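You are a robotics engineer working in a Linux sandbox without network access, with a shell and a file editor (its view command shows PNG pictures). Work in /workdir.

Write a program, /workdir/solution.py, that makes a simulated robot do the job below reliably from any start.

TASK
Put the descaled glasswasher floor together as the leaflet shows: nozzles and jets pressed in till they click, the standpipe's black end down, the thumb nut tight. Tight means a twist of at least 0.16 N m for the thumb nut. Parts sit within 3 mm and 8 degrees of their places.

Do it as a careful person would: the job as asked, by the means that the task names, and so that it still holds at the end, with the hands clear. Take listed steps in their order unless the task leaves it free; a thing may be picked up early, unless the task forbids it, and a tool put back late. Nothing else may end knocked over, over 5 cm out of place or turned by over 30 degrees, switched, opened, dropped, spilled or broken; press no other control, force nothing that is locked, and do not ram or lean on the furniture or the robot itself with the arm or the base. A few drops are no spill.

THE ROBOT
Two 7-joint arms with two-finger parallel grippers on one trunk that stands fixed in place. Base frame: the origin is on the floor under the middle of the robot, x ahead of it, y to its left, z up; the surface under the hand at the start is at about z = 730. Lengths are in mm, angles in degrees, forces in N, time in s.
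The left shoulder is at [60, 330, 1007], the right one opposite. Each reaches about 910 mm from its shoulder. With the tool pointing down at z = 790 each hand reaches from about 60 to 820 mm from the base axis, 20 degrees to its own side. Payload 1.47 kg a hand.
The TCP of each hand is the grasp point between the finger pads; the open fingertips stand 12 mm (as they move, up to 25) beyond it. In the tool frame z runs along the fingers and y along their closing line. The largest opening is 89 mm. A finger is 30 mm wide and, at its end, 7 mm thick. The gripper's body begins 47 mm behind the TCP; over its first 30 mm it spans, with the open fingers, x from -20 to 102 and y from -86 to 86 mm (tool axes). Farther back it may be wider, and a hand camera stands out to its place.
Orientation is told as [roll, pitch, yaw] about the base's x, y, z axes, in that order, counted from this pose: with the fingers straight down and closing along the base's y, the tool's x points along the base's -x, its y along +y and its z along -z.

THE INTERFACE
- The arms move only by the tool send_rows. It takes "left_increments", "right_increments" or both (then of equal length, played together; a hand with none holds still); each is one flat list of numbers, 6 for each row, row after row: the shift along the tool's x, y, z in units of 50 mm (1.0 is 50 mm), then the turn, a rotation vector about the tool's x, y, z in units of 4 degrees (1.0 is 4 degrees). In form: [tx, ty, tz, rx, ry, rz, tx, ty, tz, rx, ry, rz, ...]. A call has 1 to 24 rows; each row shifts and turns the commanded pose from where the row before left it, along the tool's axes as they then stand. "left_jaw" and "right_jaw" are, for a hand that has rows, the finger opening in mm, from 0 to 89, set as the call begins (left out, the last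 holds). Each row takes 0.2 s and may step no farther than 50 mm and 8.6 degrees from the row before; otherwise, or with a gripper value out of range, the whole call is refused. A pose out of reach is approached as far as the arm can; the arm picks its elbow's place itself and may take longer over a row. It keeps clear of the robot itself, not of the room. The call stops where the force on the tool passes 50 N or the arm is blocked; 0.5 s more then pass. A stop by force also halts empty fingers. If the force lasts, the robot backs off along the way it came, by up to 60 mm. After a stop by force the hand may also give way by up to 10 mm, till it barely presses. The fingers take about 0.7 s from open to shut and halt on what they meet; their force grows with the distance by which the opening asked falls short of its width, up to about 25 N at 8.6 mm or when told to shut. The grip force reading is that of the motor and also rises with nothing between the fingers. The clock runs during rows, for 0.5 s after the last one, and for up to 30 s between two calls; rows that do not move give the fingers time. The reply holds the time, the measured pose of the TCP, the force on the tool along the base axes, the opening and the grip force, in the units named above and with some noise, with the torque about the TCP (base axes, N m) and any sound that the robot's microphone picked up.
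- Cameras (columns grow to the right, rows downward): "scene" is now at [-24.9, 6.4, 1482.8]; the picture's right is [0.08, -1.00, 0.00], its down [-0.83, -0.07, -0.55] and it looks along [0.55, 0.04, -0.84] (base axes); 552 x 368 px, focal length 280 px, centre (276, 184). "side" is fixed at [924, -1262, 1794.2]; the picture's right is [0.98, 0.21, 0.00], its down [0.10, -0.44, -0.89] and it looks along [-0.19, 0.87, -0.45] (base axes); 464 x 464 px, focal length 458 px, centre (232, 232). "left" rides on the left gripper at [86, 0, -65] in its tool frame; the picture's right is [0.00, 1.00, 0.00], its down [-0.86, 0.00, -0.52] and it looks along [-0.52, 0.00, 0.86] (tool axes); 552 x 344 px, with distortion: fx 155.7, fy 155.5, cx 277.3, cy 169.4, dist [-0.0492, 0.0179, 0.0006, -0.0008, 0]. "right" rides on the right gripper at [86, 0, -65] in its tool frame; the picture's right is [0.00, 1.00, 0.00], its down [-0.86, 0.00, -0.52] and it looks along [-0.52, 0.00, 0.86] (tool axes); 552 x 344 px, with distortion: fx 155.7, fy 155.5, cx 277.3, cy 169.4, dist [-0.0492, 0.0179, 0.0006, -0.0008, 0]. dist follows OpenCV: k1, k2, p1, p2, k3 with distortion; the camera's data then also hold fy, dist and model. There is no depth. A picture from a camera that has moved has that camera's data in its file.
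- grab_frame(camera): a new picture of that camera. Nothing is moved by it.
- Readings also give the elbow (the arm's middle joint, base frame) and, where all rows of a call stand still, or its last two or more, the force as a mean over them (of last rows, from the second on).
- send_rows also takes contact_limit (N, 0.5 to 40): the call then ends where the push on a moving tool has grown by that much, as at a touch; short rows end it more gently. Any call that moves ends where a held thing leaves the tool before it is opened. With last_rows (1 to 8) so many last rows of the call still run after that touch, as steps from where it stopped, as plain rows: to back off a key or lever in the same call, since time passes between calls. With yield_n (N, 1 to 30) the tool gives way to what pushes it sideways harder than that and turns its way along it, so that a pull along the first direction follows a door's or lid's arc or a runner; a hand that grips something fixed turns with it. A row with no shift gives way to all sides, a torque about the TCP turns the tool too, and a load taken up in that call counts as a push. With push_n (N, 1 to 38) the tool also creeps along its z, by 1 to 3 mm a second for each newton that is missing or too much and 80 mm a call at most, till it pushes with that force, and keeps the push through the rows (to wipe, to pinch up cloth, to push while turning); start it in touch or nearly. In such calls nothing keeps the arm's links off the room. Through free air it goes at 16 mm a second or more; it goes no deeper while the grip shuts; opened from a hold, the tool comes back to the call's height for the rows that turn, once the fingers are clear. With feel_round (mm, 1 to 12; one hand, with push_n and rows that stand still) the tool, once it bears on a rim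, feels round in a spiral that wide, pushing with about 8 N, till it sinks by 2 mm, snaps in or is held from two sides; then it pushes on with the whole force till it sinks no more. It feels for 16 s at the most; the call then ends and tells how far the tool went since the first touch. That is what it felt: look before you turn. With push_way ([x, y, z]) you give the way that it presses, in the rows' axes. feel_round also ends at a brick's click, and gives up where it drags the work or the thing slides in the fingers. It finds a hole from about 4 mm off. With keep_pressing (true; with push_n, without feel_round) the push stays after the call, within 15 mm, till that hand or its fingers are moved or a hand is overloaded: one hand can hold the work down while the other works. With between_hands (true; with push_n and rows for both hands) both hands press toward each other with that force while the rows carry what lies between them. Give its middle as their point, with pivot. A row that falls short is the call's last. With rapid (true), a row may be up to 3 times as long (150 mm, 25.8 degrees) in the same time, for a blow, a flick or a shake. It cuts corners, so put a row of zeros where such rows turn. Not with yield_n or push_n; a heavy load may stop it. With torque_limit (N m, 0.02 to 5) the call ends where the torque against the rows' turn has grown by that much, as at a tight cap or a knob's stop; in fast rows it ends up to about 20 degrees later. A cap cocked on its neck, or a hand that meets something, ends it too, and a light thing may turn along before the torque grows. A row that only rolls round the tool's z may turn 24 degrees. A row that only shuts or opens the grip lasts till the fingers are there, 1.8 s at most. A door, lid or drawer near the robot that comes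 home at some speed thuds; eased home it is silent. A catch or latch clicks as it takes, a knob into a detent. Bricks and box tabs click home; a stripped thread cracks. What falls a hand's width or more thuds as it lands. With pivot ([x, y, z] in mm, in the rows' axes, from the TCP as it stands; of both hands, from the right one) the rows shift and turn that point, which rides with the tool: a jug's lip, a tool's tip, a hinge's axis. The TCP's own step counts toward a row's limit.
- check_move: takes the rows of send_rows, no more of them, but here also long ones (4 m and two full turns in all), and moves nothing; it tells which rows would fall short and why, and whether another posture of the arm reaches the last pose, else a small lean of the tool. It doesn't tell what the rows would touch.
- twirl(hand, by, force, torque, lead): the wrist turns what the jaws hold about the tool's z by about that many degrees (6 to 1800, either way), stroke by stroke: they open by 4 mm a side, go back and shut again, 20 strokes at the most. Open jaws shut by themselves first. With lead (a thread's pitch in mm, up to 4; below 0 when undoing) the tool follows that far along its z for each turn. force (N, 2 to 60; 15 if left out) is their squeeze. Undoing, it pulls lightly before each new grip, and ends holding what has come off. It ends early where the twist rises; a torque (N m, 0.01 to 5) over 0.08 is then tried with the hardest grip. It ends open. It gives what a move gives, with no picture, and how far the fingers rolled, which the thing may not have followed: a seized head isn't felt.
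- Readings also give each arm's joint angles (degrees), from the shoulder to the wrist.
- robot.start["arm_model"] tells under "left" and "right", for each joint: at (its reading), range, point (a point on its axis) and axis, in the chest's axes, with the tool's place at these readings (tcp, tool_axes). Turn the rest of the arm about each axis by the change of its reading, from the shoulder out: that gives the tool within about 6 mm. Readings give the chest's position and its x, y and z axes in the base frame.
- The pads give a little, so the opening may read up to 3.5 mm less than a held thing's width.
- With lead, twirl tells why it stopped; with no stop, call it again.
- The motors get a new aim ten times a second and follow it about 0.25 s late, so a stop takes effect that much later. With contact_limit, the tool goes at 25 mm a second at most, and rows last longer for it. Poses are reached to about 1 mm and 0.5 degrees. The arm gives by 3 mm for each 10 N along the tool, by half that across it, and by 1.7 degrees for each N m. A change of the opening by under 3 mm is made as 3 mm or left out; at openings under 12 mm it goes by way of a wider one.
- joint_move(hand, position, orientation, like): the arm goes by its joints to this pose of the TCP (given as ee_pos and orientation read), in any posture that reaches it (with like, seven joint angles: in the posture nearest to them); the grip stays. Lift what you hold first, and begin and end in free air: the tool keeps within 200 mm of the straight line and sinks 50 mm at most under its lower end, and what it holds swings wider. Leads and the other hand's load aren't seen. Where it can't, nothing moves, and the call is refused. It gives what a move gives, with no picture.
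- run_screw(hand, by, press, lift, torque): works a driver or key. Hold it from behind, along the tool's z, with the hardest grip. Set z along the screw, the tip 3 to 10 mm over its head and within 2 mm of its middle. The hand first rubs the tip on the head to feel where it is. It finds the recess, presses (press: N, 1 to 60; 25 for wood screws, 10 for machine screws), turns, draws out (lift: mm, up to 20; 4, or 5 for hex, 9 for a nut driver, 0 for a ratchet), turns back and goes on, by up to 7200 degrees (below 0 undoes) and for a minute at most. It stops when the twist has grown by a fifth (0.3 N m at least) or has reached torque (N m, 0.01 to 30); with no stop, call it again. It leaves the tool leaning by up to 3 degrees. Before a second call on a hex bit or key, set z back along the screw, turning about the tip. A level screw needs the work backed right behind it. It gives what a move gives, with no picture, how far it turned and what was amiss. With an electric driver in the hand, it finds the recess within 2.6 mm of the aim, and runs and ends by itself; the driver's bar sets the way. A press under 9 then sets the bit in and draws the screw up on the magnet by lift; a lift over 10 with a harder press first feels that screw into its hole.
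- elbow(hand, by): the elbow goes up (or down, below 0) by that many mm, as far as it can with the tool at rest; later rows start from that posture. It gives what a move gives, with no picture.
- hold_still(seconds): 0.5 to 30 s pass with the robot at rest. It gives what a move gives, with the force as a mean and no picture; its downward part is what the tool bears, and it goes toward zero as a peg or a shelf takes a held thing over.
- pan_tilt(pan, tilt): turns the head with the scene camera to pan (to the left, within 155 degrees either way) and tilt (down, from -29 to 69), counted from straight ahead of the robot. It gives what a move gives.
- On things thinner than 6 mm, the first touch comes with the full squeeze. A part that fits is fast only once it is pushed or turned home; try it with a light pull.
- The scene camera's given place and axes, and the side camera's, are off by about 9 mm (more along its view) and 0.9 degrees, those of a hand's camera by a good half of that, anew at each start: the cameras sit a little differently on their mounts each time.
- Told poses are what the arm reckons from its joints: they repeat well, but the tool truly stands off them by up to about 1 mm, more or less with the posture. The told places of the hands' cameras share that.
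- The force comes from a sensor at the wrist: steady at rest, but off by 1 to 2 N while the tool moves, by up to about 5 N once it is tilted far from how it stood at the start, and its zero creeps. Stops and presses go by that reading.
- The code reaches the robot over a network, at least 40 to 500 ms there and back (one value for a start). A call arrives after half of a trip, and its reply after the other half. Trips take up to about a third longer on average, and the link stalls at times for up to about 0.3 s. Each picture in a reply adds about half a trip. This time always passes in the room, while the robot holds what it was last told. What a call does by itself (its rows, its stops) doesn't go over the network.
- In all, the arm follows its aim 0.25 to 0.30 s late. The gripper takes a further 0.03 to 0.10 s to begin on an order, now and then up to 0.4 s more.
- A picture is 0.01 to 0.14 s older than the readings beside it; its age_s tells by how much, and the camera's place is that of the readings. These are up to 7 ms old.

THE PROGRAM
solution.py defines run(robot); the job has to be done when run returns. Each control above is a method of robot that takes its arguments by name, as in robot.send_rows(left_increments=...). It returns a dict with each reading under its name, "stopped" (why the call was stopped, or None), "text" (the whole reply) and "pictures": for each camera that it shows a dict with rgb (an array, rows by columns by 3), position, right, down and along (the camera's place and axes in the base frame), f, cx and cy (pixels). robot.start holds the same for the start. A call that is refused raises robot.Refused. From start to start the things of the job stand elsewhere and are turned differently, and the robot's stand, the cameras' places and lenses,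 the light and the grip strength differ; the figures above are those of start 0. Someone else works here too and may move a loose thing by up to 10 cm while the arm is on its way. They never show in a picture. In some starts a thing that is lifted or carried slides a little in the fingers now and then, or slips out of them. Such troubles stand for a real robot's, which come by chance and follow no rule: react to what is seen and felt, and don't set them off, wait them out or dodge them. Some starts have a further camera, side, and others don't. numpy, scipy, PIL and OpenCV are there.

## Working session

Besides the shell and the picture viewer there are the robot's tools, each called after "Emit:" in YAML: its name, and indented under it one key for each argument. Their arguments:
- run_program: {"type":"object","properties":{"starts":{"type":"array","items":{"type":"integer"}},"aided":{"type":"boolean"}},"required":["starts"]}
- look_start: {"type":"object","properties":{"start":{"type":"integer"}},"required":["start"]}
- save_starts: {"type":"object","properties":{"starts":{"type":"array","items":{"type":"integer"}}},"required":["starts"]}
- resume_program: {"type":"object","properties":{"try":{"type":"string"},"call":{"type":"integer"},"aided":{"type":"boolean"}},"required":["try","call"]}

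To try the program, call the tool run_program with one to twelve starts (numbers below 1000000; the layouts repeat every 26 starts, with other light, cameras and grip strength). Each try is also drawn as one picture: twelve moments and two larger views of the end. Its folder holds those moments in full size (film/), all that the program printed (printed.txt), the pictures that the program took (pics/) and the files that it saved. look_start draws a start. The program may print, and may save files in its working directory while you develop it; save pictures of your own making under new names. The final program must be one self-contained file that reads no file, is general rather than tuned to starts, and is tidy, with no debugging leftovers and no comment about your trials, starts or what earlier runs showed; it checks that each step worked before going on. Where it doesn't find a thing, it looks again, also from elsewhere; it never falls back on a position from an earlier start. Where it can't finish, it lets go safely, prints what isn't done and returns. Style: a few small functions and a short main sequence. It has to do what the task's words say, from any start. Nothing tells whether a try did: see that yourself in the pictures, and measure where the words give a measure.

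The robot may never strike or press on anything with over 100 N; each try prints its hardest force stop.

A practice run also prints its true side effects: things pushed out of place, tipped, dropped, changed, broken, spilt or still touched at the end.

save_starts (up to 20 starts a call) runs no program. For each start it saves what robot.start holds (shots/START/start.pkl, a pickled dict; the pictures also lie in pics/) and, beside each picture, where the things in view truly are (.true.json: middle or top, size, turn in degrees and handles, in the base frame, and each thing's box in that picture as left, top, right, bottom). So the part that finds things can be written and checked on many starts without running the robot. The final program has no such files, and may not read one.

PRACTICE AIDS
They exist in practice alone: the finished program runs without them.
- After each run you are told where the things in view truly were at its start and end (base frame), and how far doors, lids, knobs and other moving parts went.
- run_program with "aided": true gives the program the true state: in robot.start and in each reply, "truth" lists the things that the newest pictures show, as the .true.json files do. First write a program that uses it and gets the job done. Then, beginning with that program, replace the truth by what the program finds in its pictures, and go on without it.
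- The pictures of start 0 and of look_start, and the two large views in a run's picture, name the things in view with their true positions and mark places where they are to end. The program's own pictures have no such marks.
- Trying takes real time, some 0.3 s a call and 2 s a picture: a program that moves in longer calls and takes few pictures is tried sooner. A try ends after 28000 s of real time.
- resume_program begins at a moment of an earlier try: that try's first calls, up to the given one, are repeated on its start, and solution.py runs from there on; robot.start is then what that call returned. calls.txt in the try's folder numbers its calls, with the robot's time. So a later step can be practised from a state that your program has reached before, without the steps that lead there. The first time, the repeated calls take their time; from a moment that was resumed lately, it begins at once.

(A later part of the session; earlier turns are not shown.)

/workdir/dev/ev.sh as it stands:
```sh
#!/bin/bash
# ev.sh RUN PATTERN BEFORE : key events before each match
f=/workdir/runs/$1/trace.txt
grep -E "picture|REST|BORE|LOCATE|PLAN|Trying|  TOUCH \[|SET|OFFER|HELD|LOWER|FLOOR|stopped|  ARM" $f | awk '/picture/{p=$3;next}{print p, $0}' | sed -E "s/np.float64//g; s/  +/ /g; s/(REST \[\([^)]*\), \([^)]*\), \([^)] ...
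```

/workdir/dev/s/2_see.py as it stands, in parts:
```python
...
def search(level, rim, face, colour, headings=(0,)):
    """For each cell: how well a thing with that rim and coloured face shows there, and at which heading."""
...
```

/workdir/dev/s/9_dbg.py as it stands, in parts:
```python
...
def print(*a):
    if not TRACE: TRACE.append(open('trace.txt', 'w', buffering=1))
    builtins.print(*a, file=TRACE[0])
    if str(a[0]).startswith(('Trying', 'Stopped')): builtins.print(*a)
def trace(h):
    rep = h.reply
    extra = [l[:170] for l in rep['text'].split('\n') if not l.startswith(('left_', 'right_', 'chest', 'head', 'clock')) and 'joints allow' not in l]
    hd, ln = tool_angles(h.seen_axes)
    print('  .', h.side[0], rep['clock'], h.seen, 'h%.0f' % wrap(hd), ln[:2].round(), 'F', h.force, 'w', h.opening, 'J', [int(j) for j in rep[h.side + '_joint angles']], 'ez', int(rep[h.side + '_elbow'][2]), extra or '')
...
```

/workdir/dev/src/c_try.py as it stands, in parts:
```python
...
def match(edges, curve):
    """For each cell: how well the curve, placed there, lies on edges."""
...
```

Emit:
run_program:
  starts: [75,77,78,79,80,81,82,83,84,86,87,100]

```text
start 75: the program ran to its end; ended at 1483 s after 808 calls; force stops 0; side effects: none; picture: runs/039_start75/film.png
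truly, at the start (base frame, mm): glasswasher floor middle [659.0, -38.0, 799.0], turned -89.0 degrees; filter cup middle [590.0, -267.0, 750.0], turned 12.0 degrees; strainer lid middle [731.0, -332.0, 741.0], turned -98.0 degrees; filter cup middle [518.0, -379.0, 750.0], turned 49.0 degrees; strainer lid middle [631.0, -541.0, 741.0], turned -27.0 degrees; standpipe middle [485.0, -505.0, 759.0], turned -103.0 degrees; bearing bush middle [714.0, -232.0, 737.0], turned -154.0 degrees; wash arm middle [579.0, 163.0, 739.0], turned 4.0 degrees; spacer middle [714.0, -490.0, 737.0], turned 121.0 degrees; rinse arm middle [615.0, 233.0, 738.0], turned 0.0 degrees; thrust washer middle [626.0, -342.0, 734.0], turned -170.0 degrees; wash nozzle middle [463.0, -30.0, 740.0], turned -52.0 degrees; wash nozzle middle [647.0, 274.0, 740.0], turned -81.0 degrees; rinse jet middle [451.0, 253.0, 737.0], turned 169.0 degrees; rinse jet middle [499.0, 414.0, 737.0], turned -30.0 degrees; thumb nut middle [634.0, -438.0, 738.0], turned -67.0 degrees
truly, at the end (base frame, mm): glasswasher floor middle [659.0, -38.0, 799.0], turned -89.0 degrees; filter cup middle [572.0, 60.0, 757.0], turned 43.0 degrees; strainer lid middle [575.0, -140.0, 781.0], turned -83.0 degrees; filter cup middle [575.0, -140.0, 757.0], turned 61.0 degrees; strainer lid middle [572.0, 60.0, 781.0], turned 18.0 degrees; standpipe middle [746.0, -127.0, 766.0], turned -59.0 degrees; bearing bush middle [659.0, -38.0, 792.0], turned 151.0 degrees; wash arm middle [659.0, -38.0, 809.0], turned -88.0 degrees; spacer middle [658.0, -38.0, 825.0], turned 170.0 degrees; rinse arm middle [659.0, -39.0, 840.0], turned 0.0 degrees; thrust washer middle [659.0, -38.0, 853.0], turned -153.0 degrees; wash nozzle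 middle [664.0, -153.0, 816.0], turned -78.0 degrees; wash nozzle middle [662.0, -98.0, 816.0], turned -14.0 degrees; wash nozzle middle [657.0, 22.0, 816.0], turned 11.0 degrees; rinse jet middle [714.0, -39.0, 847.0], turned -168.0 degrees; rinse jet middle [771.0, -40.0, 847.0], turned -162.0 degrees

start 77: the program ran to its end; ended at 1724 s after 884 calls; force stops 0; side effects: none; picture: runs/039_start77/film.png
truly, at the start (base frame, mm): glasswasher floor middle [564.0, -84.0, 799.0], turned 94.0 degrees; filter cup middle [483.0, -337.0, 750.0], turned -96.0 degrees; strainer lid middle [613.0, -332.0, 741.0], turned 138.0 degrees; filter cup middle [481.0, -544.0, 750.0], turned -33.0 degrees; strainer lid middle [594.0, -504.0, 741.0], turned -154.0 degrees; standpipe middle [520.0, -461.0, 759.0], turned 146.0 degrees; bearing bush middle [785.0, -195.0, 737.0], turned 165.0 degrees; wash arm middle [563.0, 146.0, 739.0], turned -5.0 degrees; spacer middle [697.0, -308.0, 737.0], turned -178.0 degrees; rinse arm middle [754.0, 237.0, 738.0], turned -172.0 degrees; thrust washer middle [450.0, -452.0, 734.0], turned -24.0 degrees; wash nozzle middle [441.0, 313.0, 740.0], turned -65.0 degrees; wash nozzle middle [677.0, 475.0, 740.0], turned 61.0 degrees; wash nozzle middle [623.0, 419.0, 740.0], turned 91.0 degrees; wash nozzle middle [784.0, 361.0, 740.0], turned 135.0 degrees; rinse jet middle [468.0, 411.0, 737.0], turned 168.0 degrees
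truly, at the end (base frame, mm): glasswasher floor middle [564.0, -84.0, 799.0], turned 94.0 degrees; filter cup middle [643.0, 21.0, 757.0], turned -61.0 degrees; strainer lid middle [656.0, -178.0, 781.0], turned 153.0 degrees; filter cup middle [656.0, -178.0, 757.0], turned 11.0 degrees; strainer lid middle [643.0, 22.0, 781.0], turned -109.0 degrees; standpipe middle [474.0, 0.0, 766.0], turned -154.0 degrees; bearing bush middle [564.0, -84.0, 792.0], turned 172.0 degrees; wash arm middle [564.0, -84.0, 809.0], turned -87.0 degrees; spacer middle [564.0, -84.0, 825.0], turned -144.0 degrees; rinse arm middle [564.0, -84.0, 840.0], turned -177.0 degrees; thrust washer middle [564.0, -84.0, 853.0], turned 3.0 degrees; wash nozzle middle [561.0, -23.0, 816.0], turned -64.0 degrees; wash nozzle middle [568.0, -144.0, 816.0], turned 49.0 degrees; wash nozzle middle [571.0, -198.0, 816.0], turned 139.0 degrees; rinse jet middle [676.0, -78.0, 847.0], turned 157.0 degrees; rinse jet middle [452.0, -90.0, 847.0], turned 153.0 degrees
Trying again: the filter cup is not where it was

start 78: the program ran to its end; ended at 1333 s after 760 calls; force stops 0; side effects: none; picture: runs/039_start78/film.png
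truly, at the start (base frame, mm): glasswasher floor middle [465.0, 50.0, 799.0], turned -90.0 degrees; filter cup middle [341.0, -155.0, 750.0], turned -20.0 degrees; strainer lid middle [313.0, -319.0, 741.0], turned 163.0 degrees; filter cup middle [644.0, -157.0, 750.0], turned -60.0 degrees; strainer lid middle [592.0, -375.0, 741.0], turned 153.0 degrees; standpipe middle [507.0, -170.0, 759.0], turned 11.0 degrees; bearing bush middle [663.0, -34.0, 737.0], turned 78.0 degrees; wash arm middle [472.0, 266.0, 739.0], turned -3.0 degrees; spacer middle [399.0, -237.0, 737.0], turned 19.0 degrees; rinse arm middle [482.0, 343.0, 738.0], turned 1.0 degrees; thrust washer middle [622.0, -298.0, 734.0], turned -62.0 degrees; wash nozzle middle [440.0, 533.0, 740.0], turned 162.0 degrees; wash nozzle middle [619.0, 470.0, 740.0], turned 173.0 degrees; wash nozzle middle [310.0, 503.0, 740.0], turned -26.0 degrees; wash nozzle middle [597.0, 524.0, 740.0], turned -41.0 degrees; rinse jet middle [314.0, 362.0, 737.0], turned -102.0 degrees
truly, at the end (base frame, mm): glasswasher floor middle [465.0, 50.0, 799.0], turned -90.0 degrees; filter cup middle [380.0, 150.0, 757.0], turned 14.0 degrees; strainer lid middle [381.0, 150.0, 781.0], turned -137.0 degrees; filter cup middle [380.0, -50.0, 757.0], turned -30.0 degrees; strainer lid middle [381.0, -50.0, 781.0], turned -162.0 degrees; standpipe middle [550.0, -41.0, 766.0], turned 14.0 degrees; bearing bush middle [465.0, 50.0, 792.0], turned 56.0 degrees; wash arm middle [465.0, 50.0, 809.0], turned -89.0 degrees; spacer middle [465.0, 50.0, 825.0], turned 38.0 degrees; rinse arm middle [465.0, 50.0, 840.0], turned -2.0 degrees; thrust washer middle [465.0, 49.0, 853.0], turned -48.0 degrees; wash nozzle middle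 [462.0, 165.0, 816.0], turned 134.0 degrees; wash nozzle middle [467.0, -65.0, 816.0], turned -65.0 degrees; wash nozzle middle [466.0, -10.0, 816.0], turned -99.0 degrees; wash nozzle middle [463.0, 110.0, 816.0], turned -56.0 degrees; rinse jet middle [520.0, 49.0, 847.0], turned -178.0 degrees

start 79: the program ran to its end; ended at 1729 s after 941 calls; force stops 0; side effects: none; picture: runs/039_start79/film.png
truly, at the start (base frame, mm): glasswasher floor middle [615.0, 50.0, 799.0], turned -90.0 degrees; filter cup middle [512.0, -177.0, 750.0], turned 142.0 degrees; strainer lid middle [747.0, -227.0, 741.0], turned 22.0 degrees; filter cup middle [601.0, -165.0, 750.0], turned 7.0 degrees; strainer lid middle [638.0, -349.0, 741.0], turned 43.0 degrees; standpipe middle [675.0, -452.0, 759.0], turned 82.0 degrees; bearing bush middle [432.0, -98.0, 737.0], turned -155.0 degrees; wash arm middle [576.0, 264.0, 739.0], turned -2.0 degrees; spacer middle [774.0, -134.0, 737.0], turned 13.0 degrees; rinse arm middle [615.0, 333.0, 738.0], turned 0.0 degrees; thrust washer middle [763.0, -425.0, 734.0], turned 155.0 degrees; wash nozzle middle [488.0, 517.0, 740.0], turned 75.0 degrees; wash nozzle middle [744.0, 542.0, 740.0], turned 85.0 degrees; rinse jet middle [533.0, 499.0, 737.0], turned 126.0 degrees; rinse jet middle [621.0, 571.0, 737.0], turned 35.0 degrees; rinse jet middle [575.0, 375.0, 737.0], turned 129.0 degrees
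truly, at the end (base frame, mm): glasswasher floor middle [615.0, 50.0, 799.0], turned -90.0 degrees; filter cup middle [530.0, 150.0, 757.0], turned 178.0 degrees; strainer lid middle [529.0, 150.0, 781.0], turned 52.0 degrees; filter cup middle [529.0, -50.0, 757.0], turned 21.0 degrees; strainer lid middle [529.0, -50.0, 781.0], turned 73.0 degrees; standpipe middle [701.0, -40.0, 766.0], turned 135.0 degrees; wash arm middle [615.0, 50.0, 809.0], turned -90.0 degrees; rinse arm middle [615.0, 49.0, 840.0], turned -1.0 degrees; wash nozzle middle [616.0, -11.0, 816.0], turned -113.0 degrees; wash nozzle middle [615.0, 110.0, 816.0], turned 60.0 degrees; wash nozzle middle [615.0, 165.0, 816.0], turned 70.0 degrees; wash nozzle middle [616.0, -66.0, 816.0], turned 8.0 degrees; rinse jet middle [560.0, 50.0, 847.0], turned -178.0 degrees; rinse jet middle [727.0, 48.0, 847.0], turned -175.0 degrees; rinse jet middle [503.0, 50.0, 847.0], turned 171.0 degrees; rinse jet middle [670.0, 49.0, 847.0], turned 162.0 degrees
Trying again: the standpipe slipped out of the fingers
Trying again: the fingers met something at the jet
Trying again: the fingers met something at the jet
Trying again: the thumb nut slipped out of the fingers

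start 80: the program ran to its end; ended at 1950 s after 944 calls; force stops 0; side effects: none; picture: runs/039_start80/film.png
truly, at the start (base frame, mm): glasswasher floor middle [658.0, -9.0, 799.0], turned -88.0 degrees; filter cup middle [711.0, -441.0, 750.0], turned -69.0 degrees; strainer lid middle [594.0, -459.0, 741.0], turned 148.0 degrees; filter cup middle [568.0, -237.0, 750.0], turned -72.0 degrees; strainer lid middle [461.0, -260.0, 741.0], turned -17.0 degrees; standpipe middle [559.0, -314.0, 759.0], turned -46.0 degrees; bearing bush middle [667.0, -214.0, 737.0], turned 113.0 degrees; wash arm middle [626.0, 205.0, 739.0], turned -1.0 degrees; spacer middle [830.0, -349.0, 737.0], turned 104.0 degrees; rinse arm middle [578.0, 268.0, 738.0], turned 2.0 degrees; thrust washer middle [736.0, -327.0, 734.0], turned -2.0 degrees; wash nozzle middle [670.0, 553.0, 740.0], turned 103.0 degrees; wash nozzle middle [593.0, 494.0, 740.0], turned 118.0 degrees; wash nozzle middle [790.0, 294.0, 740.0], turned 171.0 degrees; wash nozzle middle [639.0, 481.0, 740.0], turned 140.0 degrees; rinse jet middle [464.0, 361.0, 737.0], turned -98.0 degrees
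truly, at the end (base frame, mm): glasswasher floor middle [658.0, -9.0, 799.0], turned -88.0 degrees; filter cup middle [577.0, -112.0, 757.0], turned -21.0 degrees; strainer lid middle [577.0, -112.0, 781.0], turned -167.0 degrees; filter cup middle [570.0, 88.0, 757.0], turned -60.0 degrees; strainer lid middle [570.0, 88.0, 781.0], turned -2.0 degrees; standpipe middle [748.0, -95.0, 766.0], turned -60.0 degrees; wash arm middle [658.0, -8.0, 809.0], turned -86.0 degrees; rinse arm middle [659.0, -9.0, 840.0], turned 1.0 degrees; thrust washer middle [659.0, -9.0, 853.0], turned 28.0 degrees; wash nozzle middle [662.0, -68.0, 816.0], turned 79.0 degrees; wash nozzle middle [655.0, 51.0, 816.0], turned 106.0 degrees; wash nozzle middle [665.0, -123.0, 816.0], turned 145.0 degrees; rinse jet middle [604.0, -10.0, 847.0], turned -151.0 degrees; rinse jet middle [771.0, -8.0, 847.0], turned 141.0 degrees; rinse jet middle [714.0, -9.0, 847.0], turned 159.0 degrees; rinse jet middle [547.0, -11.0, 847.0], turned 177.0 degrees
Trying again: the standpipe is not where it was
Trying again: the standpipe does not go down
Trying again: the filter cup does not go down

start 81: the program ran to its end; ended at 1291 s after 756 calls; force stops 0; side effects: none; picture: runs/039_start81/film.png
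truly, at the start (base frame, mm): glasswasher floor middle [515.0, 79.0, 799.0], turned 0.0 degrees; filter cup middle [494.0, -257.0, 750.0], turned -118.0 degrees; strainer lid middle [577.0, -371.0, 741.0], turned 176.0 degrees; filter cup middle [487.0, -357.0, 750.0], turned 11.0 degrees; strainer lid middle [503.0, -151.0, 741.0], turned -75.0 degrees; standpipe middle [421.0, -348.0, 759.0], turned 87.0 degrees; bearing bush middle [605.0, -198.0, 737.0], turned -9.0 degrees; wash arm middle [739.0, 150.0, 739.0], turned -84.0 degrees; spacer middle [429.0, -166.0, 737.0], turned 108.0 degrees; rinse arm middle [527.0, 295.0, 738.0], turned 0.0 degrees; thrust washer middle [491.0, -424.0, 734.0], turned 162.0 degrees; wash nozzle middle [472.0, 354.0, 740.0], turned -123.0 degrees; wash nozzle middle [623.0, 365.0, 740.0], turned 92.0 degrees; wash nozzle middle [760.0, 458.0, 740.0], turned 28.0 degrees; wash nozzle middle [727.0, 528.0, 740.0], turned 34.0 degrees; rinse jet middle [572.0, 540.0, 737.0], turned 46.0 degrees
truly, at the end (base frame, mm): glasswasher floor middle [515.0, 80.0, 799.0], turned 0.0 degrees; filter cup middle [415.0, -6.0, 757.0], turned -89.0 degrees; strainer lid middle [614.0, -5.0, 781.0], turned -155.0 degrees; filter cup middle [615.0, -5.0, 757.0], turned 42.0 degrees; strainer lid middle [415.0, -6.0, 781.0], turned -45.0 degrees; standpipe middle [605.0, 165.0, 766.0], turned -153.0 degrees; bearing bush middle [514.0, 79.0, 792.0], turned 26.0 degrees; wash arm middle [515.0, 80.0, 809.0], turned 0.0 degrees; rinse arm middle [514.0, 80.0, 840.0], turned -89.0 degrees; wash nozzle middle [454.0, 80.0, 816.0], turned -31.0 degrees; wash nozzle middle [575.0, 80.0, 816.0], turned -102.0 degrees; wash nozzle middle [630.0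, 80.0, 816.0], turned 102.0 degrees; wash nozzle middle [399.0, 80.0, 816.0], turned 117.0 degrees; rinse jet middle [511.0, 192.0, 847.0], turned 95.0 degrees; rinse jet middle [513.0, 135.0, 847.0], turned 101.0 degrees; rinse jet middle [517.0, -32.0, 847.0], turned 98.0 degrees

start 82: the program ran to its end; ended at 1747 s after 1010 calls; force stops 0; side effects: none; picture: runs/039_start82/film.png
truly, at the start (base frame, mm): glasswasher floor middle [550.0, -41.0, 799.0], turned -89.0 degrees; filter cup middle [623.0, -343.0, 750.0], turned 109.0 degrees; strainer lid middle [726.0, -505.0, 741.0], turned 150.0 degrees; filter cup middle [569.0, -260.0, 750.0], turned 9.0 degrees; strainer lid middle [519.0, -521.0, 741.0], turned -102.0 degrees; standpipe middle [791.0, -425.0, 759.0], turned 8.0 degrees; bearing bush middle [441.0, -266.0, 737.0], turned 180.0 degrees; wash arm middle [536.0, 159.0, 739.0], turned 1.0 degrees; spacer middle [471.0, -422.0, 737.0], turned 119.0 degrees; rinse arm middle [565.0, 233.0, 738.0], turned 0.0 degrees; thrust washer middle [588.0, -414.0, 734.0], turned 11.0 degrees; wash nozzle middle [401.0, 275.0, 740.0], turned -114.0 degrees; wash nozzle middle [366.0, 54.0, 740.0], turned -33.0 degrees; rinse jet middle [527.0, 435.0, 737.0], turned -121.0 degrees; rinse jet middle [410.0, 369.0, 737.0], turned -33.0 degrees; thumb nut middle [434.0, -533.0, 738.0], turned 0.0 degrees
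truly, at the end (base frame, mm): glasswasher floor middle [550.0, -41.0, 799.0], turned -89.0 degrees; filter cup middle [463.0, 57.0, 757.0], turned 152.0 degrees; strainer lid middle [467.0, -142.0, 781.0], turned -165.0 degrees; filter cup middle [467.0, -142.0, 757.0], turned 23.0 degrees; strainer lid middle [463.0, 57.0, 781.0], turned -27.0 degrees; standpipe middle [638.0, -129.0, 766.0], turned 12.0 degrees; bearing bush middle [550.0, -40.0, 792.0], turned -163.0 degrees; wash arm middle [550.0, -41.0, 809.0], turned -90.0 degrees; spacer middle [550.0, -41.0, 825.0], turned 170.0 degrees; rinse arm middle [550.0, -41.0, 840.0], turned 1.0 degrees; thrust washer middle [550.0, -41.0, 853.0], turned 26.0 degrees; wash nozzle middle [549.0, 19.0, 816.0], turned -99.0 degrees; wash nozzle middle [549.0, 74.0, 816.0], turned -19.0 degrees; wash nozzle middle [550.0, -101.0, 816.0], turned 47.0 degrees; wash nozzle middle [550.0, -156.0, 816.0], turned -59.0 degrees; rinse jet middle [495.0, -42.0, 847.0], turned -152.0 degrees
Trying again: the nozzle does not click in

start 83: the program ran to its end; ended at 1473 s after 827 calls; force stops 0; side effects: none; picture: runs/039_start83/film.png
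truly, at the start (base frame, mm): glasswasher floor middle [638.0, 43.0, 799.0], turned -90.0 degrees; filter cup middle [732.0, -188.0, 750.0], turned -73.0 degrees; strainer lid middle [650.0, -338.0, 741.0], turned 165.0 degrees; filter cup middle [482.0, -294.0, 750.0], turned -86.0 degrees; strainer lid middle [849.0, -233.0, 741.0], turned -170.0 degrees; standpipe middle [555.0, -198.0, 759.0], turned 13.0 degrees; bearing bush middle [616.0, -223.0, 737.0], turned -143.0 degrees; wash arm middle [609.0, 265.0, 739.0], turned -4.0 degrees; spacer middle [713.0, -370.0, 737.0], turned -71.0 degrees; rinse arm middle [633.0, 348.0, 738.0], turned -2.0 degrees; thrust washer middle [462.0, -162.0, 734.0], turned -51.0 degrees; wash nozzle middle [448.0, 524.0, 740.0], turned 121.0 degrees; wash nozzle middle [458.0, 371.0, 740.0], turned 170.0 degrees; wash nozzle middle [539.0, 551.0, 740.0], turned 40.0 degrees; wash nozzle middle [786.0, 569.0, 740.0], turned 30.0 degrees; rinse jet middle [771.0, 428.0, 737.0], turned 5.0 degrees
truly, at the end (base frame, mm): glasswasher floor middle [638.0, 43.0, 799.0], turned -90.0 degrees; filter cup middle [554.0, 144.0, 757.0], turned -45.0 degrees; strainer lid middle [552.0, -56.0, 781.0], turned -165.0 degrees; filter cup middle [552.0, -56.0, 757.0], turned -55.0 degrees; strainer lid middle [555.0, 144.0, 781.0], turned -155.0 degrees; standpipe middle [722.0, -47.0, 766.0], turned -15.0 degrees; bearing bush middle [638.0, 43.0, 792.0], turned -118.0 degrees; wash arm middle [639.0, 44.0, 809.0], turned -89.0 degrees; spacer middle [638.0, 43.0, 825.0], turned -29.0 degrees; rinse arm middle [638.0, 43.0, 840.0], turned -1.0 degrees; thrust washer middle [638.0, 43.0, 853.0], turned -24.0 degrees; wash nozzle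 middle [637.0, 159.0, 816.0], turned 92.0 degrees; wash nozzle middle [638.0, 104.0, 816.0], turned 169.0 degrees; wash nozzle middle [641.0, -71.0, 816.0], turned 12.0 degrees; wash nozzle middle [640.0, -16.0, 816.0], turned 18.0 degrees; rinse jet middle [526.0, 45.0, 847.0], turned -176.0 degrees
Trying again: the standpipe is not where it was
Trying again: the filter cup does not go down

start 84: the program ran to its end; ended at 1252 s after 756 calls; force stops 0; side effects: none; picture: runs/039_start84/film.png
truly, at the start (base frame, mm): glasswasher floor middle [503.0, 5.0, 799.0], turned 3.0 degrees; filter cup middle [492.0, -470.0, 750.0], turned 176.0 degrees; strainer lid middle [440.0, -342.0, 741.0], turned 145.0 degrees; filter cup middle [649.0, -256.0, 750.0], turned 133.0 degrees; strainer lid middle [729.0, -385.0, 741.0], turned -150.0 degrees; standpipe middle [453.0, -234.0, 759.0], turned 59.0 degrees; bearing bush middle [375.0, -245.0, 737.0], turned -156.0 degrees; wash arm middle [544.0, 206.0, 739.0], turned 6.0 degrees; spacer middle [666.0, -185.0, 737.0], turned -177.0 degrees; rinse arm middle [509.0, 278.0, 738.0], turned 0.0 degrees; thrust washer middle [356.0, -364.0, 734.0], turned -50.0 degrees; wash nozzle middle [452.0, 470.0, 740.0], turned 66.0 degrees; wash nozzle middle [721.0, 458.0, 740.0], turned 179.0 degrees; wash nozzle middle [499.0, 322.0, 740.0], turned -82.0 degrees; wash nozzle middle [502.0, 502.0, 740.0], turned 101.0 degrees; rinse jet middle [328.0, 412.0, 737.0], turned -153.0 degrees
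truly, at the end (base frame, mm): glasswasher floor middle [503.0, 4.0, 799.0], turned 3.0 degrees; filter cup middle [607.0, -75.0, 757.0], turned -139.0 degrees; strainer lid middle [607.0, -75.0, 781.0], turned 175.0 degrees; filter cup middle [406.0, -85.0, 757.0], turned 165.0 degrees; strainer lid middle [407.0, -85.0, 781.0], turned -121.0 degrees; standpipe middle [589.0, 94.0, 766.0], turned 90.0 degrees; bearing bush middle [503.0, 4.0, 792.0], turned -119.0 degrees; wash arm middle [503.0, 5.0, 809.0], turned 2.0 degrees; spacer middle [503.0, 4.0, 825.0], turned -175.0 degrees; rinse arm middle [502.0, 4.0, 840.0], turned -86.0 degrees; thrust washer middle [503.0, 4.0, 853.0], turned -50.0 degrees; wash nozzle middle [443.0, 3.0, 816.0], turned 98.0 degrees; wash nozzle middle [388.0, 1.0, 816.0], turned -101.0 degrees; wash nozzle middle [563.0, 7.0, 816.0], turned 101.0 degrees; wash nozzle middle [618.0, 9.0, 816.0], turned 178.0 degrees; rinse jet middle [506.0, -50.0, 847.0], turned 101.0 degrees

start 86: the program ran to its end; ended at 1578 s after 815 calls; force stops 0; side effects: none; picture: runs/039_start86/film.png
truly, at the start (base frame, mm): glasswasher floor middle [666.0, 44.0, 799.0], turned -91.0 degrees; filter cup middle [805.0, -257.0, 750.0], turned -5.0 degrees; strainer lid middle [613.0, -348.0, 741.0], turned -111.0 degrees; filter cup middle [742.0, -415.0, 750.0], turned -163.0 degrees; strainer lid middle [586.0, -168.0, 741.0], turned -71.0 degrees; standpipe middle [856.0, -123.0, 759.0], turned -86.0 degrees; bearing bush middle [605.0, -243.0, 737.0], turned -83.0 degrees; wash arm middle [693.0, 253.0, 739.0], turned -3.0 degrees; spacer middle [522.0, -307.0, 737.0], turned 83.0 degrees; rinse arm middle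 [649.0, 325.0, 738.0], turned 0.0 degrees; thrust washer middle [705.0, -314.0, 734.0], turned 75.0 degrees; wash nozzle middle [726.0, 547.0, 740.0], turned 146.0 degrees; wash nozzle middle [843.0, 511.0, 740.0], turned -178.0 degrees; wash nozzle middle [621.0, 556.0, 740.0], turned -135.0 degrees; rinse jet middle [516.0, 431.0, 737.0], turned -173.0 degrees; rinse jet middle [487.0, 270.0, 737.0], turned -67.0 degrees
truly, at the end (base frame, mm): glasswasher floor middle [666.0, 44.0, 799.0], turned -91.0 degrees; filter cup middle [584.0, 146.0, 757.0], turned 39.0 degrees; strainer lid middle [579.0, -53.0, 781.0], turned -82.0 degrees; filter cup middle [579.0, -54.0, 757.0], turned -134.0 degrees; strainer lid middle [584.0, 146.0, 781.0], turned -41.0 degrees; standpipe middle [750.0, -48.0, 766.0], turned -101.0 degrees; bearing bush middle [666.0, 44.0, 792.0], turned -73.0 degrees; wash arm middle [666.0, 44.0, 809.0], turned -91.0 degrees; spacer middle [666.0, 43.0, 825.0], turned 148.0 degrees; rinse arm middle [666.0, 43.0, 840.0], turned -2.0 degrees; thrust washer middle [666.0, 43.0, 853.0], turned 105.0 degrees; wash nozzle middle [666.0, -16.0, 816.0], turned -168.0 degrees; wash nozzle middle [668.0, 159.0, 816.0], turned 129.0 degrees; wash nozzle middle [665.0, -71.0, 816.0], turned 168.0 degrees; wash nozzle middle [667.0, 104.0, 816.0], turned -152.0 degrees; rinse jet middle [554.0, 46.0, 847.0], turned -173.0 degrees

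start 87: the program ran to its end; ended at 1394 s after 792 calls; force stops 0; side effects: none; picture: runs/039_start87/film.png
truly, at the start (base frame, mm): glasswasher floor middle [692.0, -94.0, 799.0], turned 0.0 degrees; filter cup middle [494.0, -194.0, 750.0], turned -175.0 degrees; strainer lid middle [621.0, -302.0, 741.0], turned -78.0 degrees; filter cup middle [810.0, -307.0, 750.0], turned -116.0 degrees; strainer lid middle [525.0, -475.0, 741.0], turned -163.0 degrees; standpipe middle [595.0, -392.0, 759.0], turned -45.0 degrees; bearing bush middle [657.0, -391.0, 737.0], turned -165.0 degrees; wash arm middle [663.0, 107.0, 739.0], turned -174.0 degrees; spacer middle [545.0, -274.0, 737.0], turned 29.0 degrees; rinse arm middle [665.0, 233.0, 738.0], turned 0.0 degrees; thrust washer middle [691.0, -292.0, 734.0], turned 117.0 degrees; wash nozzle middle [833.0, 384.0, 740.0], turned -47.0 degrees; wash nozzle middle [665.0, 509.0, 740.0], turned -129.0 degrees; wash nozzle middle [857.0, 228.0, 740.0], turned 30.0 degrees; wash nozzle middle [622.0, 187.0, 740.0], turned 4.0 degrees; rinse jet middle [747.0, 174.0, 737.0], turned -15.0 degrees
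truly, at the end (base frame, mm): glasswasher floor middle [692.0, -94.0, 799.0], turned 0.0 degrees; filter cup middle [591.0, -179.0, 757.0], turned -179.0 degrees; strainer lid middle [792.0, -180.0, 781.0], turned -33.0 degrees; filter cup middle [791.0, -179.0, 757.0], turned -94.0 degrees; strainer lid middle [591.0, -179.0, 781.0], turned -133.0 degrees; standpipe middle [782.0, -10.0, 766.0], turned -60.0 degrees; bearing bush middle [692.0, -94.0, 792.0], turned -152.0 degrees; wash arm middle [692.0, -94.0, 809.0], turned 179.0 degrees; spacer middle [691.0, -94.0, 825.0], turned -8.0 degrees; rinse arm middle [692.0, -94.0, 840.0], turned -89.0 degrees; thrust washer middle [691.0, -95.0, 853.0], turned 102.0 degrees; wash nozzle middle [577.0, -92.0, 816.0], turned -132.0 degrees; rinse jet middle [693.0, -149.0, 847.0], turned 65.0 degrees; thumb nut middle [692.0, -94.0, 866.0], turned -120.0 degrees; nozzle holder middle [660.0, 335.0, 737.0], turned -90.0 degrees; player front shell middle [525.0, 746.0, 737.0], turned 0.0 degrees

start 100: the program ran to its end; ended at 1396 s after 755 calls; force stops 0; side effects: none; picture: runs/039_start100/film.png
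truly, at the start (base frame, mm): glasswasher floor middle [444.0, -74.0, 799.0], turned 93.0 degrees; filter cup middle [433.0, -302.0, 750.0], turned -166.0 degrees; strainer lid middle [542.0, -407.0, 741.0], turned 94.0 degrees; filter cup middle [296.0, -369.0, 750.0], turned -65.0 degrees; strainer lid middle [655.0, -240.0, 741.0], turned -148.0 degrees; standpipe middle [538.0, -325.0, 759.0], turned -26.0 degrees; bearing bush middle [386.0, -474.0, 737.0], turned 171.0 degrees; wash arm middle [559.0, 158.0, 739.0], turned -7.0 degrees; spacer middle [567.0, -556.0, 737.0], turned -56.0 degrees; rinse arm middle [465.0, 233.0, 738.0], turned 0.0 degrees; thrust washer middle [623.0, -376.0, 734.0], turned -150.0 degrees; wash nozzle middle [575.0, 397.0, 740.0], turned -170.0 degrees; wash nozzle middle [292.0, 365.0, 740.0], turned -84.0 degrees; wash nozzle middle [314.0, 277.0, 740.0], turned -172.0 degrees; wash nozzle middle [571.0, 490.0, 740.0], turned -37.0 degrees; rinse jet middle [448.0, 494.0, 737.0], turned 30.0 degrees
truly, at the end (base frame, mm): glasswasher floor middle [444.0, -74.0, 799.0], turned 93.0 degrees; filter cup middle [535.0, -169.0, 757.0], turned -151.0 degrees; strainer lid middle [535.0, -169.0, 781.0], turned 123.0 degrees; filter cup middle [523.0, 31.0, 757.0], turned -5.0 degrees; strainer lid middle [523.0, 30.0, 781.0], turned -163.0 degrees; standpipe middle [354.0, 11.0, 766.0], turned 21.0 degrees; bearing bush middle [444.0, -73.0, 792.0], turned -106.0 degrees; wash arm middle [445.0, -73.0, 809.0], turned -86.0 degrees; spacer middle [444.0, -74.0, 825.0], turned 11.0 degrees; rinse arm middle [444.0, -73.0, 840.0], turned 2.0 degrees; thrust washer middle [444.0, -74.0, 853.0], turned -107.0 degrees; wash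 nozzle middle [453.0, -188.0, 816.0], turned -45.0 degrees; wash nozzle middle [449.0, -133.0, 816.0], turned -140.0 degrees; wash nozzle middle [440.0, -14.0, 816.0], turned 132.0 degrees; wash nozzle middle [436.0, 41.0, 816.0], turned 133.0 degrees; rinse jet middle [499.0, -71.0, 847.0], turned 176.0 degrees
```

```bash
cd /workdir/dev; ./ev.sh 039_start80 "does not go" 13; echo; ./ev.sh 039_start83 "does not go" 13; grep -E "REFLOOR|CAL" ../runs/039_start8[03]/trace.txt | cut -c1-250
```

```text
21 PLANS [(1.8)]
21 PLAN standpipe 0 right lean 10 h 15 gap 16 0.1 ((1.7), 10, (90, 85), 15)
22 LOCATE standpipe 0 [ 506.85 -310.98 0. ] [0.9] 730.0
23 HELD standpipe [-1.52 -0.29] [0.51]
23 FLOOR [-0.31 -0.04 0.06] [0.95]
23 . r 214.9 [749.01 -93.81 828. ] h15 [ 2. -10.] F [-0.1 -0.1 0.3] w 30.0 ["stopped in row 3 (right hand): TOUCH
23 LOWER [ 0.98 0.16 28. ] [-0.1 -0.1 0.3]
23 . r 226.9 [749.21 -84.11 827.3 ] h16 [ 3. -10.] F [0. 0.4 0.2] w 30.0 ["stopped in row 3 (right hand): TOUCH
23 LOWER [-0.1 -0.77 27.29] [0. 0.4 0.2]
23 . r 236.9 [743.61 -72.41 826.6 ] h16 [ 3. -10.] F [-0.3 0.3 0.8] w 30.0 ["stopped in row 3 (right hand): TOUCH
23 LOWER [ 0.81 -0.07 26.59] [-0.3 0.3 0.8]
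23 . r 255.8 [742.91 -72.51 826.8 ] h16 [ 3. -10.] F [0.6 0.4 0.3] w 30.0 ["stopped in row 3 (right hand): TOUCH
23 LOWER [-1.84 0.12 26.79] [0.6 0.4 0.3]
23 Trying again: the standpipe does not go down
--
37 FLOOR [ 0.01 -0.6 -0. ] [0.69]
37 . r 430.3 [568.31 88.49 816.1 ] h45 [-0. 0.] F [-0.6 -0.2 0.3] w 47.9 ["stopped in row 3 (right hand): TOUCH
37 LOWER [-1.03 0.19 26. ] [-0.6 -0.2 0.3]
37 . r 434.9 [564.11 82.99 809.2 ] h45 [ 0. -1.] F [-0.4 -0.5 1.3] w 47.9 ['the right tool went since the first touch: [-4.5, -5.4, -6.9]', 'stopped in row 2 (right hand)
37 . r 436.2 [564.11 82.99 809.2 ] h45 [ 0. -1.] F [-0.2 -0.2 0.7] w 47.9 ["stopped in row 2 (right hand): TOUCH
37 LOWER [ 0. 0. 19.1] [-0.2 -0.2 0.7]
37 . r 444.4 [561.71 79.59 808.4 ] h45 [ 1. -1.] F [-1.9 -2.2 1.5] w 47.9 ['the right tool went since the first touch: [-2.3, -3.4, -0.6]', 'stopped in row 2 (right hand)
37 . r 445.6 [561.71 79.69 808.5 ] h45 [ 1. -1.] F [-0.3 -0.3 0.8] w 47.9 ["stopped in row 2 (right hand): TOUCH
37 LOWER [ 0. 0.1 18.42] [-0.3 -0.3 0.8]
37 . r 452.1 [560.51 78.29 806.2 ] h45 [ 1. -1.] F [-1.2 -1.1 1.7] w 47.9 ['the right tool went since the first touch: [-1.4, -1.6, -2.0]', 'stopped in row 2 (right hand)
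37 . r 453.4 [560.41 78.19 806.1 ] h45 [ 1. -1.] F [-0.4 -0.3 0.3] w 47.9 ["stopped in row 2 (right hand): TOUCH
37 LOWER [-0.1 -0.1 16.01] [-0.4 -0.3 0.3]
37 . r 470.1 [557.41 73.49 803.7 ] h46 [ 2. -3.] F [0.3 0.4 0.4] w 46.9 ['the right tool went since the first touch: [-3.0, -4.6, -2.4]', 'stopped in row 2 (right hand): 
37 Trying again: the filter cup does not go down

29 FLOOR [-0.04 -0.42 -0.03] [0.73]
29 . r 270.3 [553.94 143.79 819.8 ] h45 [ 7. -7.] F [ 0. -0.9 0.1] w 48.1 ["stopped in row 4 (right hand): TOUCH
29 LOWER [ 0.07 -0.34 26.1 ] [ 0. -0.9 0.1]
29 . r 275.6 [549.34 138.49 813.5 ] h45 [ 8. -8.] F [-0.5 -1.6 0.2] w 48.1 ['the right tool went since the first touch: [-4.6, -5.2, -6.1]', 'stopped in row 2 (right hand
29 . r 276.7 [549.24 138.79 813.9 ] h45 [ 8. -8.] F [ 0.2 -0.7 0.3] w 48.1 ["stopped in row 2 (right hand): TOUCH
29 LOWER [-0.03 0.37 20.21] [ 0.2 -0.7 0.3]
29 . r 287.1 [546.64 135.69 811.2 ] h45 [ 9. -8.] F [-1.2 -2.7 2.4] w 48.1 ['the right tool went since the first touch: [-2.7, -2.9, -1.9]', 'stopped in row 2 (right hand
29 . r 288.2 [546.64 135.89 811.3 ] h45 [ 9. -8.] F [ 0.1 -0.8 0.5] w 48.1 ["stopped in row 2 (right hand): TOUCH
29 LOWER [-0.08 -0.15 17.63] [ 0.1 -0.8 0.5]
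29 . r 295.0 [545.54 133.79 810.2 ] h45 [10. -8.] F [-2.2 -2.7 0.8] w 48.1 ['the right tool went since the first touch: [-1.2, -2.1, -1.0]', 'stopped in row 2 (right hand
29 . r 296.1 [545.74 134.69 810. ] h45 [ 9. -8.] F [-0.3 -0.7 0.4] w 48.1 ["stopped in row 3 (right hand): TOUCH
29 LOWER [ 0.19 0.35 16.35] [-0.3 -0.7 0.4]
29 . r 302.5 [544.44 134.29 807.3 ] h44 [ 9. -8.] F [-0.4 -1.3 1.5] w 48.1 ['the right tool went since the first touch: [-1.4, -0.6, -2.5]', 'stopped in row 2 (right hand
29 Trying again: the filter cup does not go down
../runs/039_start80/trace.txt:CAL [658.49  -8.57 272.41  -1.05   3.63   0.03  -0.33   0.11   0.41   0.11   0.29  -0.41   1.23   1.48  -3.51   0.45   0.01  -0.52   0.17  -0.29   0.39] [0.93 0.95 0.92 0.89 0.87 0.92 0.96 0.87] [0.69 0.27 0.91 0.28]
../runs/039_start80/trace.txt:REFLOOR [ 0.24  0.42 -0.01] [0.   0.95 0.88 0.   0.96 0.87]
../runs/039_start80/trace.txt:REFLOOR [0.04 0.52 0.  ] [0.   0.93 0.88 0.   0.9  0.89]
../runs/039_start80/trace.txt:REFLOOR [ 0.17  0.32 -0.04] [0.   0.95 0.85 0.   0.91 0.85]
../runs/039_start83/trace.txt:CAL [638.15  43.29 269.52   1.75   6.46 -15.4   -0.34  -0.11  -0.06   0.17   0.41   0.01   0.28  -1.89   1.15  -0.01   0.17   0.02   0.14  -0.46  -0.01] [0.87 0.94 0.84 0.86 0.88 0.92 0.99 0.89] [0.52 0.24 0.9  0.27]
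../runs/039_start83/trace.txt:REFLOOR [ 0.23  0.25 -0.05] [0.   0.9  0.9  0.   0.93 0.89]
../runs/039_start83/trace.txt:REFLOOR [ 0.35  0.15 -0.01] [0.   0.89 0.85 0.   0.9  0.88]
```

```bash
cd /workdir/dev && ./ev.sh 039_start80 "LOWER" 4 | grep -v "\. r" | sed -n 1,60p | cut -c1-120; echo; ./ev.sh 039_start83 "LOWER" 4 | grep -v "\. r" | sed -n 1,32p | cut -c1-120
```

```text
22 LOCATE standpipe 0 [ 506.85 -310.98 0. ] [0.9] 730.0
23 HELD standpipe [-1.52 -0.29] [0.51]
23 FLOOR [-0.31 -0.04 0.06] [0.95]
23 LOWER [ 0.98 0.16 28. ] [-0.1 -0.1 0.3]
23 LOWER [-0.1 -0.77 27.29] [0. 0.4 0.2]
23 LOWER [ 0.81 -0.07 26.59] [-0.3 0.3 0.8]
23 LOWER [-1.84 0.12 26.79] [0.6 0.4 0.3]
--
33 LOCATE standpipe 0 [ 761.53 -230.36 0. ] [0.91] 730.0
34 HELD standpipe [-1.95 -0.47] [0.57]
34 FLOOR [-0.25 0.03 0.05] [0.94]
34 LOWER [ 0.61 0.43 27.7 ] [-0.1 0.1 0.5]
34 LOWER [ 0.1 0. -0.4] [-0.4 0.2 0.4]
--
36 LOCATE filter cup 0 [ 568.07 -238.63 -0. ] [0.42] 730.0
37 HELD filter cup [-0.41 0.08] [0.62]
37 FLOOR [ 0.01 -0.6 -0. ] [0.69]
37 LOWER [-1.03 0.19 26. ] [-0.6 -0.2 0.3]
37 LOWER [ 0. 0. 19.1] [-0.2 -0.2 0.7]
37 LOWER [ 0. 0.1 18.42] [-0.3 -0.3 0.8]
37 LOWER [-0.1 -0.1 16.01] [-0.4 -0.3 0.3]
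--
45 LOCATE filter cup 0 [ 710.95 -441.31 -0. ] [0.75] 730.0
46 HELD filter cup [-0.83 -1.11] [0.8]
46 FLOOR [-0.09 -0.31 -0.03] [0.95]
46 LOWER [-0.68 -0.4 25.3 ] [0.2 0.2 0. ]
46 LOWER [-0.37 -0.24 -0.3 ] [-0.1 0.6 0.4]
--
48 LOCATE filter cup 0 [ 504.75 -182.1 -0. ] [0.46] 730.0
49 HELD filter cup [ 0.55 -0.39] [0.71]
49 FLOOR [ 0.24 -0.38 0. ] [0.72]
49 LOWER [-0.46 -0.1 -0. ] [-0.1 0. 0.3]
--
50 PLAN strainer lid 0 right lean 0 h 345 gap 16 0.0 ((0.9), 0, (100, -85), 30)
51 LOCATE strainer lid 0 [ 593.94 -457.98 -0. ] [0.66] 730.0
52 HELD strainer lid [-0.14 -0.54] [0.63]
52 FLOOR [-0.12 -0.22 0.08] [0.86]
52 LOWER [-0.62 0.08 0.7 ] [ 0.2 -0.2 0. ]
--
53 PLAN strainer lid 0 right lean 0 h 15 gap 16 0.0 ((0.9), 0, (-100, -85), 30)
54 LOCATE strainer lid 0 [ 460.19 -259.97 -0. ] [0.53] 730.0
55 HELD strainer lid [-0.04 0.03] [0.6]
55 FLOOR [ 0.28 -0.36 -0.05] [0.69]
55 LOWER [0.7 0.05 0.4 ] [0. 0.3 0.1]
--
57 LOCATE bush 0 [ 667.29 -213.77 -0. ] [0.94] 730.0
58 HELD bush [-0.35 0.08] [0.69]
58 FLOOR [ 0.02 0.27 -0.09] [0.83]
58 LOWER [ 0.24 0.08 60. ] [ 0.4 0.2 -0.1]
58 LOWER [-0.28 0.78 0.4 ] [ 0.2 0.4 -1.2]
--
60 LOCATE wash arm 0 [625.77 205.3 -0.52] [0.77] 730.0
61 HELD wash arm [-0.32 0.7 ] [0.39]
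61 FLOOR [-0.23 0.16 -0.07] [0.83]
61 . l 750.1 [657.49 -8.71 897.5 ] h-80 [-9. -2.] F [-0.1 0.4 0.1] w 43.9 ["stopped in row 3 (left hand): TOUCH
61 LOWER [-0.23 -1.08 68. ] [-0.1 0.4 0.1]
61 . l 754.0 [657.59 -7.81 886.6 ] h-80 [-10. -2.] F [0.2 1. 0.7] w 43.9 ['the left tool went since the first touch: [0.
61 . l 755.3 [657.69 -7.81 886.6 ] h-80 [-10. -2.] F [0. 0.6 0.3] w 43.9 ["stopped in row 2 (left hand): TOUCH
61 LOWER [ 0.09 0.05 57.11] [0. 0.6 0.3]
61 . l 762.3 [659.29 -7.31 829.5 ] h-80 [-10. -2.] F [0.3 0.8 0.3] w 43.9 ['the left tool went since the first touch: [1

22 LOCATE standpipe 0 [ 516.67 -144.16 0. ] [0.91] 730.0
23 HELD standpipe [-1.51 0.41] [0.61]
23 FLOOR [0.12 0.06 0.06] [0.92]
23 LOWER [ 0.13 -0.3 24.6 ] [ 0.6 -0.3 0.3]
23 LOWER [-0.04 0.29 0.2 ] [-0.7 -0.7 0.7]
--
25 LOCATE filter cup 0 [ 481.48 -295.88 0. ] [0.48] 730.0
26 HELD filter cup [-0.5 -0.31] [0.81]
26 FLOOR [-0.18 -0.38 -0.02] [0.97]
26 LOWER [-0.35 -0.57 25.9 ] [ 0.1 -0.2 0.4]
26 LOWER [ 0. -0.1 -0.2] [0.5 0.1 0.6]
--
28 LOCATE filter cup 0 [ 731.69 -188.65 0. ] [0.79] 730.0
29 HELD filter cup [-0.33 0.48] [0.69]
29 FLOOR [-0.04 -0.42 -0.03] [0.73]
29 LOWER [ 0.07 -0.34 26.1 ] [ 0. -0.9 0.1]
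29 LOWER [-0.03 0.37 20.21] [ 0.2 -0.7 0.3]
29 LOWER [-0.08 -0.15 17.63] [ 0.1 -0.8 0.5]
29 LOWER [ 0.19 0.35 16.35] [-0.3 -0.7 0.4]
--
37 LOCATE filter cup 0 [ 550.21 -176.94 -0. ] [0.44] 730.0
38 HELD filter cup [-0.45 -0.17] [0.8]
38 FLOOR [ 0.23 -0.43 0. ] [0.8]
38 LOWER [-0.26 -0.35 25.3 ] [ 0.4 0.1 -0.4]
38 LOWER [-0.43 -0.43 -0. ] [0.5 0.4 0.2]
--
39 PLAN strainer lid 0 right lean 0 h 0 gap 16 0.0 ((0.9), 0, (100, -85), 30)
40 LOCATE strainer lid 0 [ 649.01 -337.3 -0. ] [0.71] 730.0
41 HELD strainer lid [ 0.27 -1.05] [0.72]
41 FLOOR [-0.25 -0.12 -0.04] [0.91]
41 LOWER [-0.31 0.22 0.2 ] [0.1 0.3 0.6]
--
```

```bash
cd /workdir/dev && cat > lo.py <<'EOF'
import sys,re,glob,collections
import numpy as np
C=collections.defaultdict(list)
for pre in sys.argv[1:]:
  for d in sorted(glob.glob(f'/workdir/runs/{pre}*')):
    cur=None
    for l in open(d+'/trace.txt'):
        m=re.match(r'  HELD (.*?) \[',l)
        if m: cur=[m[1],[],d[-11:],[]]; C[m[1]].append(cur)
        m=re.match(r'  LOWER \[(.*?)\]',l)
        if m: cur[1].append(float(m[1].split()[2]))
        m=re.search(r'first touch: \[(.*?)\]',l)
        if m: cur[3].append(np.array(m[1].split(','),float))
for k,v in C.items():
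    v=[c for c in v if c[1]]
    if not v: continue
    print(k,dict(sorted(collections.Counter(len(c[1]) for c in v).items())))
    if k in('standpipe','filter cup'):
        W=np.array([c[3][0] for c in v if len(c[1])==2 and c[3]]); print('   mean walk',W.mean(0).round(1),'sd',W.std(0).round(1))
        for c in v:
            if len(c[1])>2: print('    ',c[2],np.round(c[1]),[x.tolist() for x in c[3]][:2])
EOF
python3 lo.py 031 033 037 039; sed -n '/HELD standpipe/,/Trying/p' ../runs/039_start80/trace.txt | grep "first touch" | sed -E "s/ J \[[^]]*\] ez [0-9]+//" | cut -c1-330 | head -5
```

```text
standpipe {1: 3, 2: 41, 3: 3, 4: 2}
   mean walk [ -1.6  -0.  -25. ] sd [1.  1.1 3.1]
     031_start45 [28. 24. -0.] [[-6.4, -1.1, -4.4], [0.5, -1.9, -23.6]]
     031_start46 [28. 23. -1.] [[-6.7, -3.3, -3.8], [2.8, 1.2, -24.7]]
     033_start60 [28. 26.  8.  2.] [[-4.1, -10.1, -2.4], [-0.9, 2.8, -16.5]]
     039_start78 [28. 21. -0.] [[-3.2, -0.9, -6.0], [2.8, -1.5, -24.6]]
     039_start80 [28. 27. 27. 27.] [[0.8, 10.4, -0.6], [-6.4, 12.7, -0.4]]
filter cup {1: 29, 2: 66, 4: 2}
   mean walk [ -0.9  -0.9 -11.1] sd [ 0.8  0.8 12.8]
     039_start80 [26. 19. 18. 16.] [[-4.5, -5.4, -6.9], [-2.3, -3.4, -0.6]]
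     039_start83 [26. 20. 18. 16.] [[-4.6, -5.2, -6.1], [-2.7, -2.9, -1.9]]
strainer lid {1: 87, 2: 5, 3: 2}
bush {1: 17, 2: 26, 3: 4}
wash arm {1: 6, 2: 33, 3: 7}
spacer {1: 14, 2: 31, 3: 1}
rinse arm {1: 16, 2: 27, 3: 3}
washer {1: 28, 2: 16, 3: 1}
thumb nut {1: 35, 2: 9, 3: 1}
  . r 225.5 [749.41 -83.31 827.4 ] h16 [  3. -10.] F [-2.7 -0.1  8. ] w 30.0 ['the right tool went since the first touch: [0.8, 10.4, -0.6]']
  . r 235.5 [742.91 -72.31 827.  ] h16 [  3. -10.] F [0.7 2.1 7. ] w 30.0 ['the right tool went since the first touch: [-6.4, 12.7, -0.4]']
  . r 254.3 [744.41 -72.61 826.5 ] h15 [  3. -11.] F [-0.6 -1.3  8.6] w 30.0 ['the right tool went since the first touch: [0.0, -0.5, 0.0]']
  . r 273.2 [742.21 -72.51 826.5 ] h15 [  3. -11.] F [2.4 2.  7.6] w 30.0 ['the right tool went since the first touch: [-0.8, -0.4, -0.1]']
  . r 394.4 [746.21 -94.61 799.  ] h15 [  3. -10.] F [-0.2  0.3  0.9] w 28.7 ['the right tool went since the first touch: [-2.4, -1.3, -27.9]', 'stopped in row 2 (right hand): it sank and bears again, or is held from two sides; the commanded pose is now the measured one']
```

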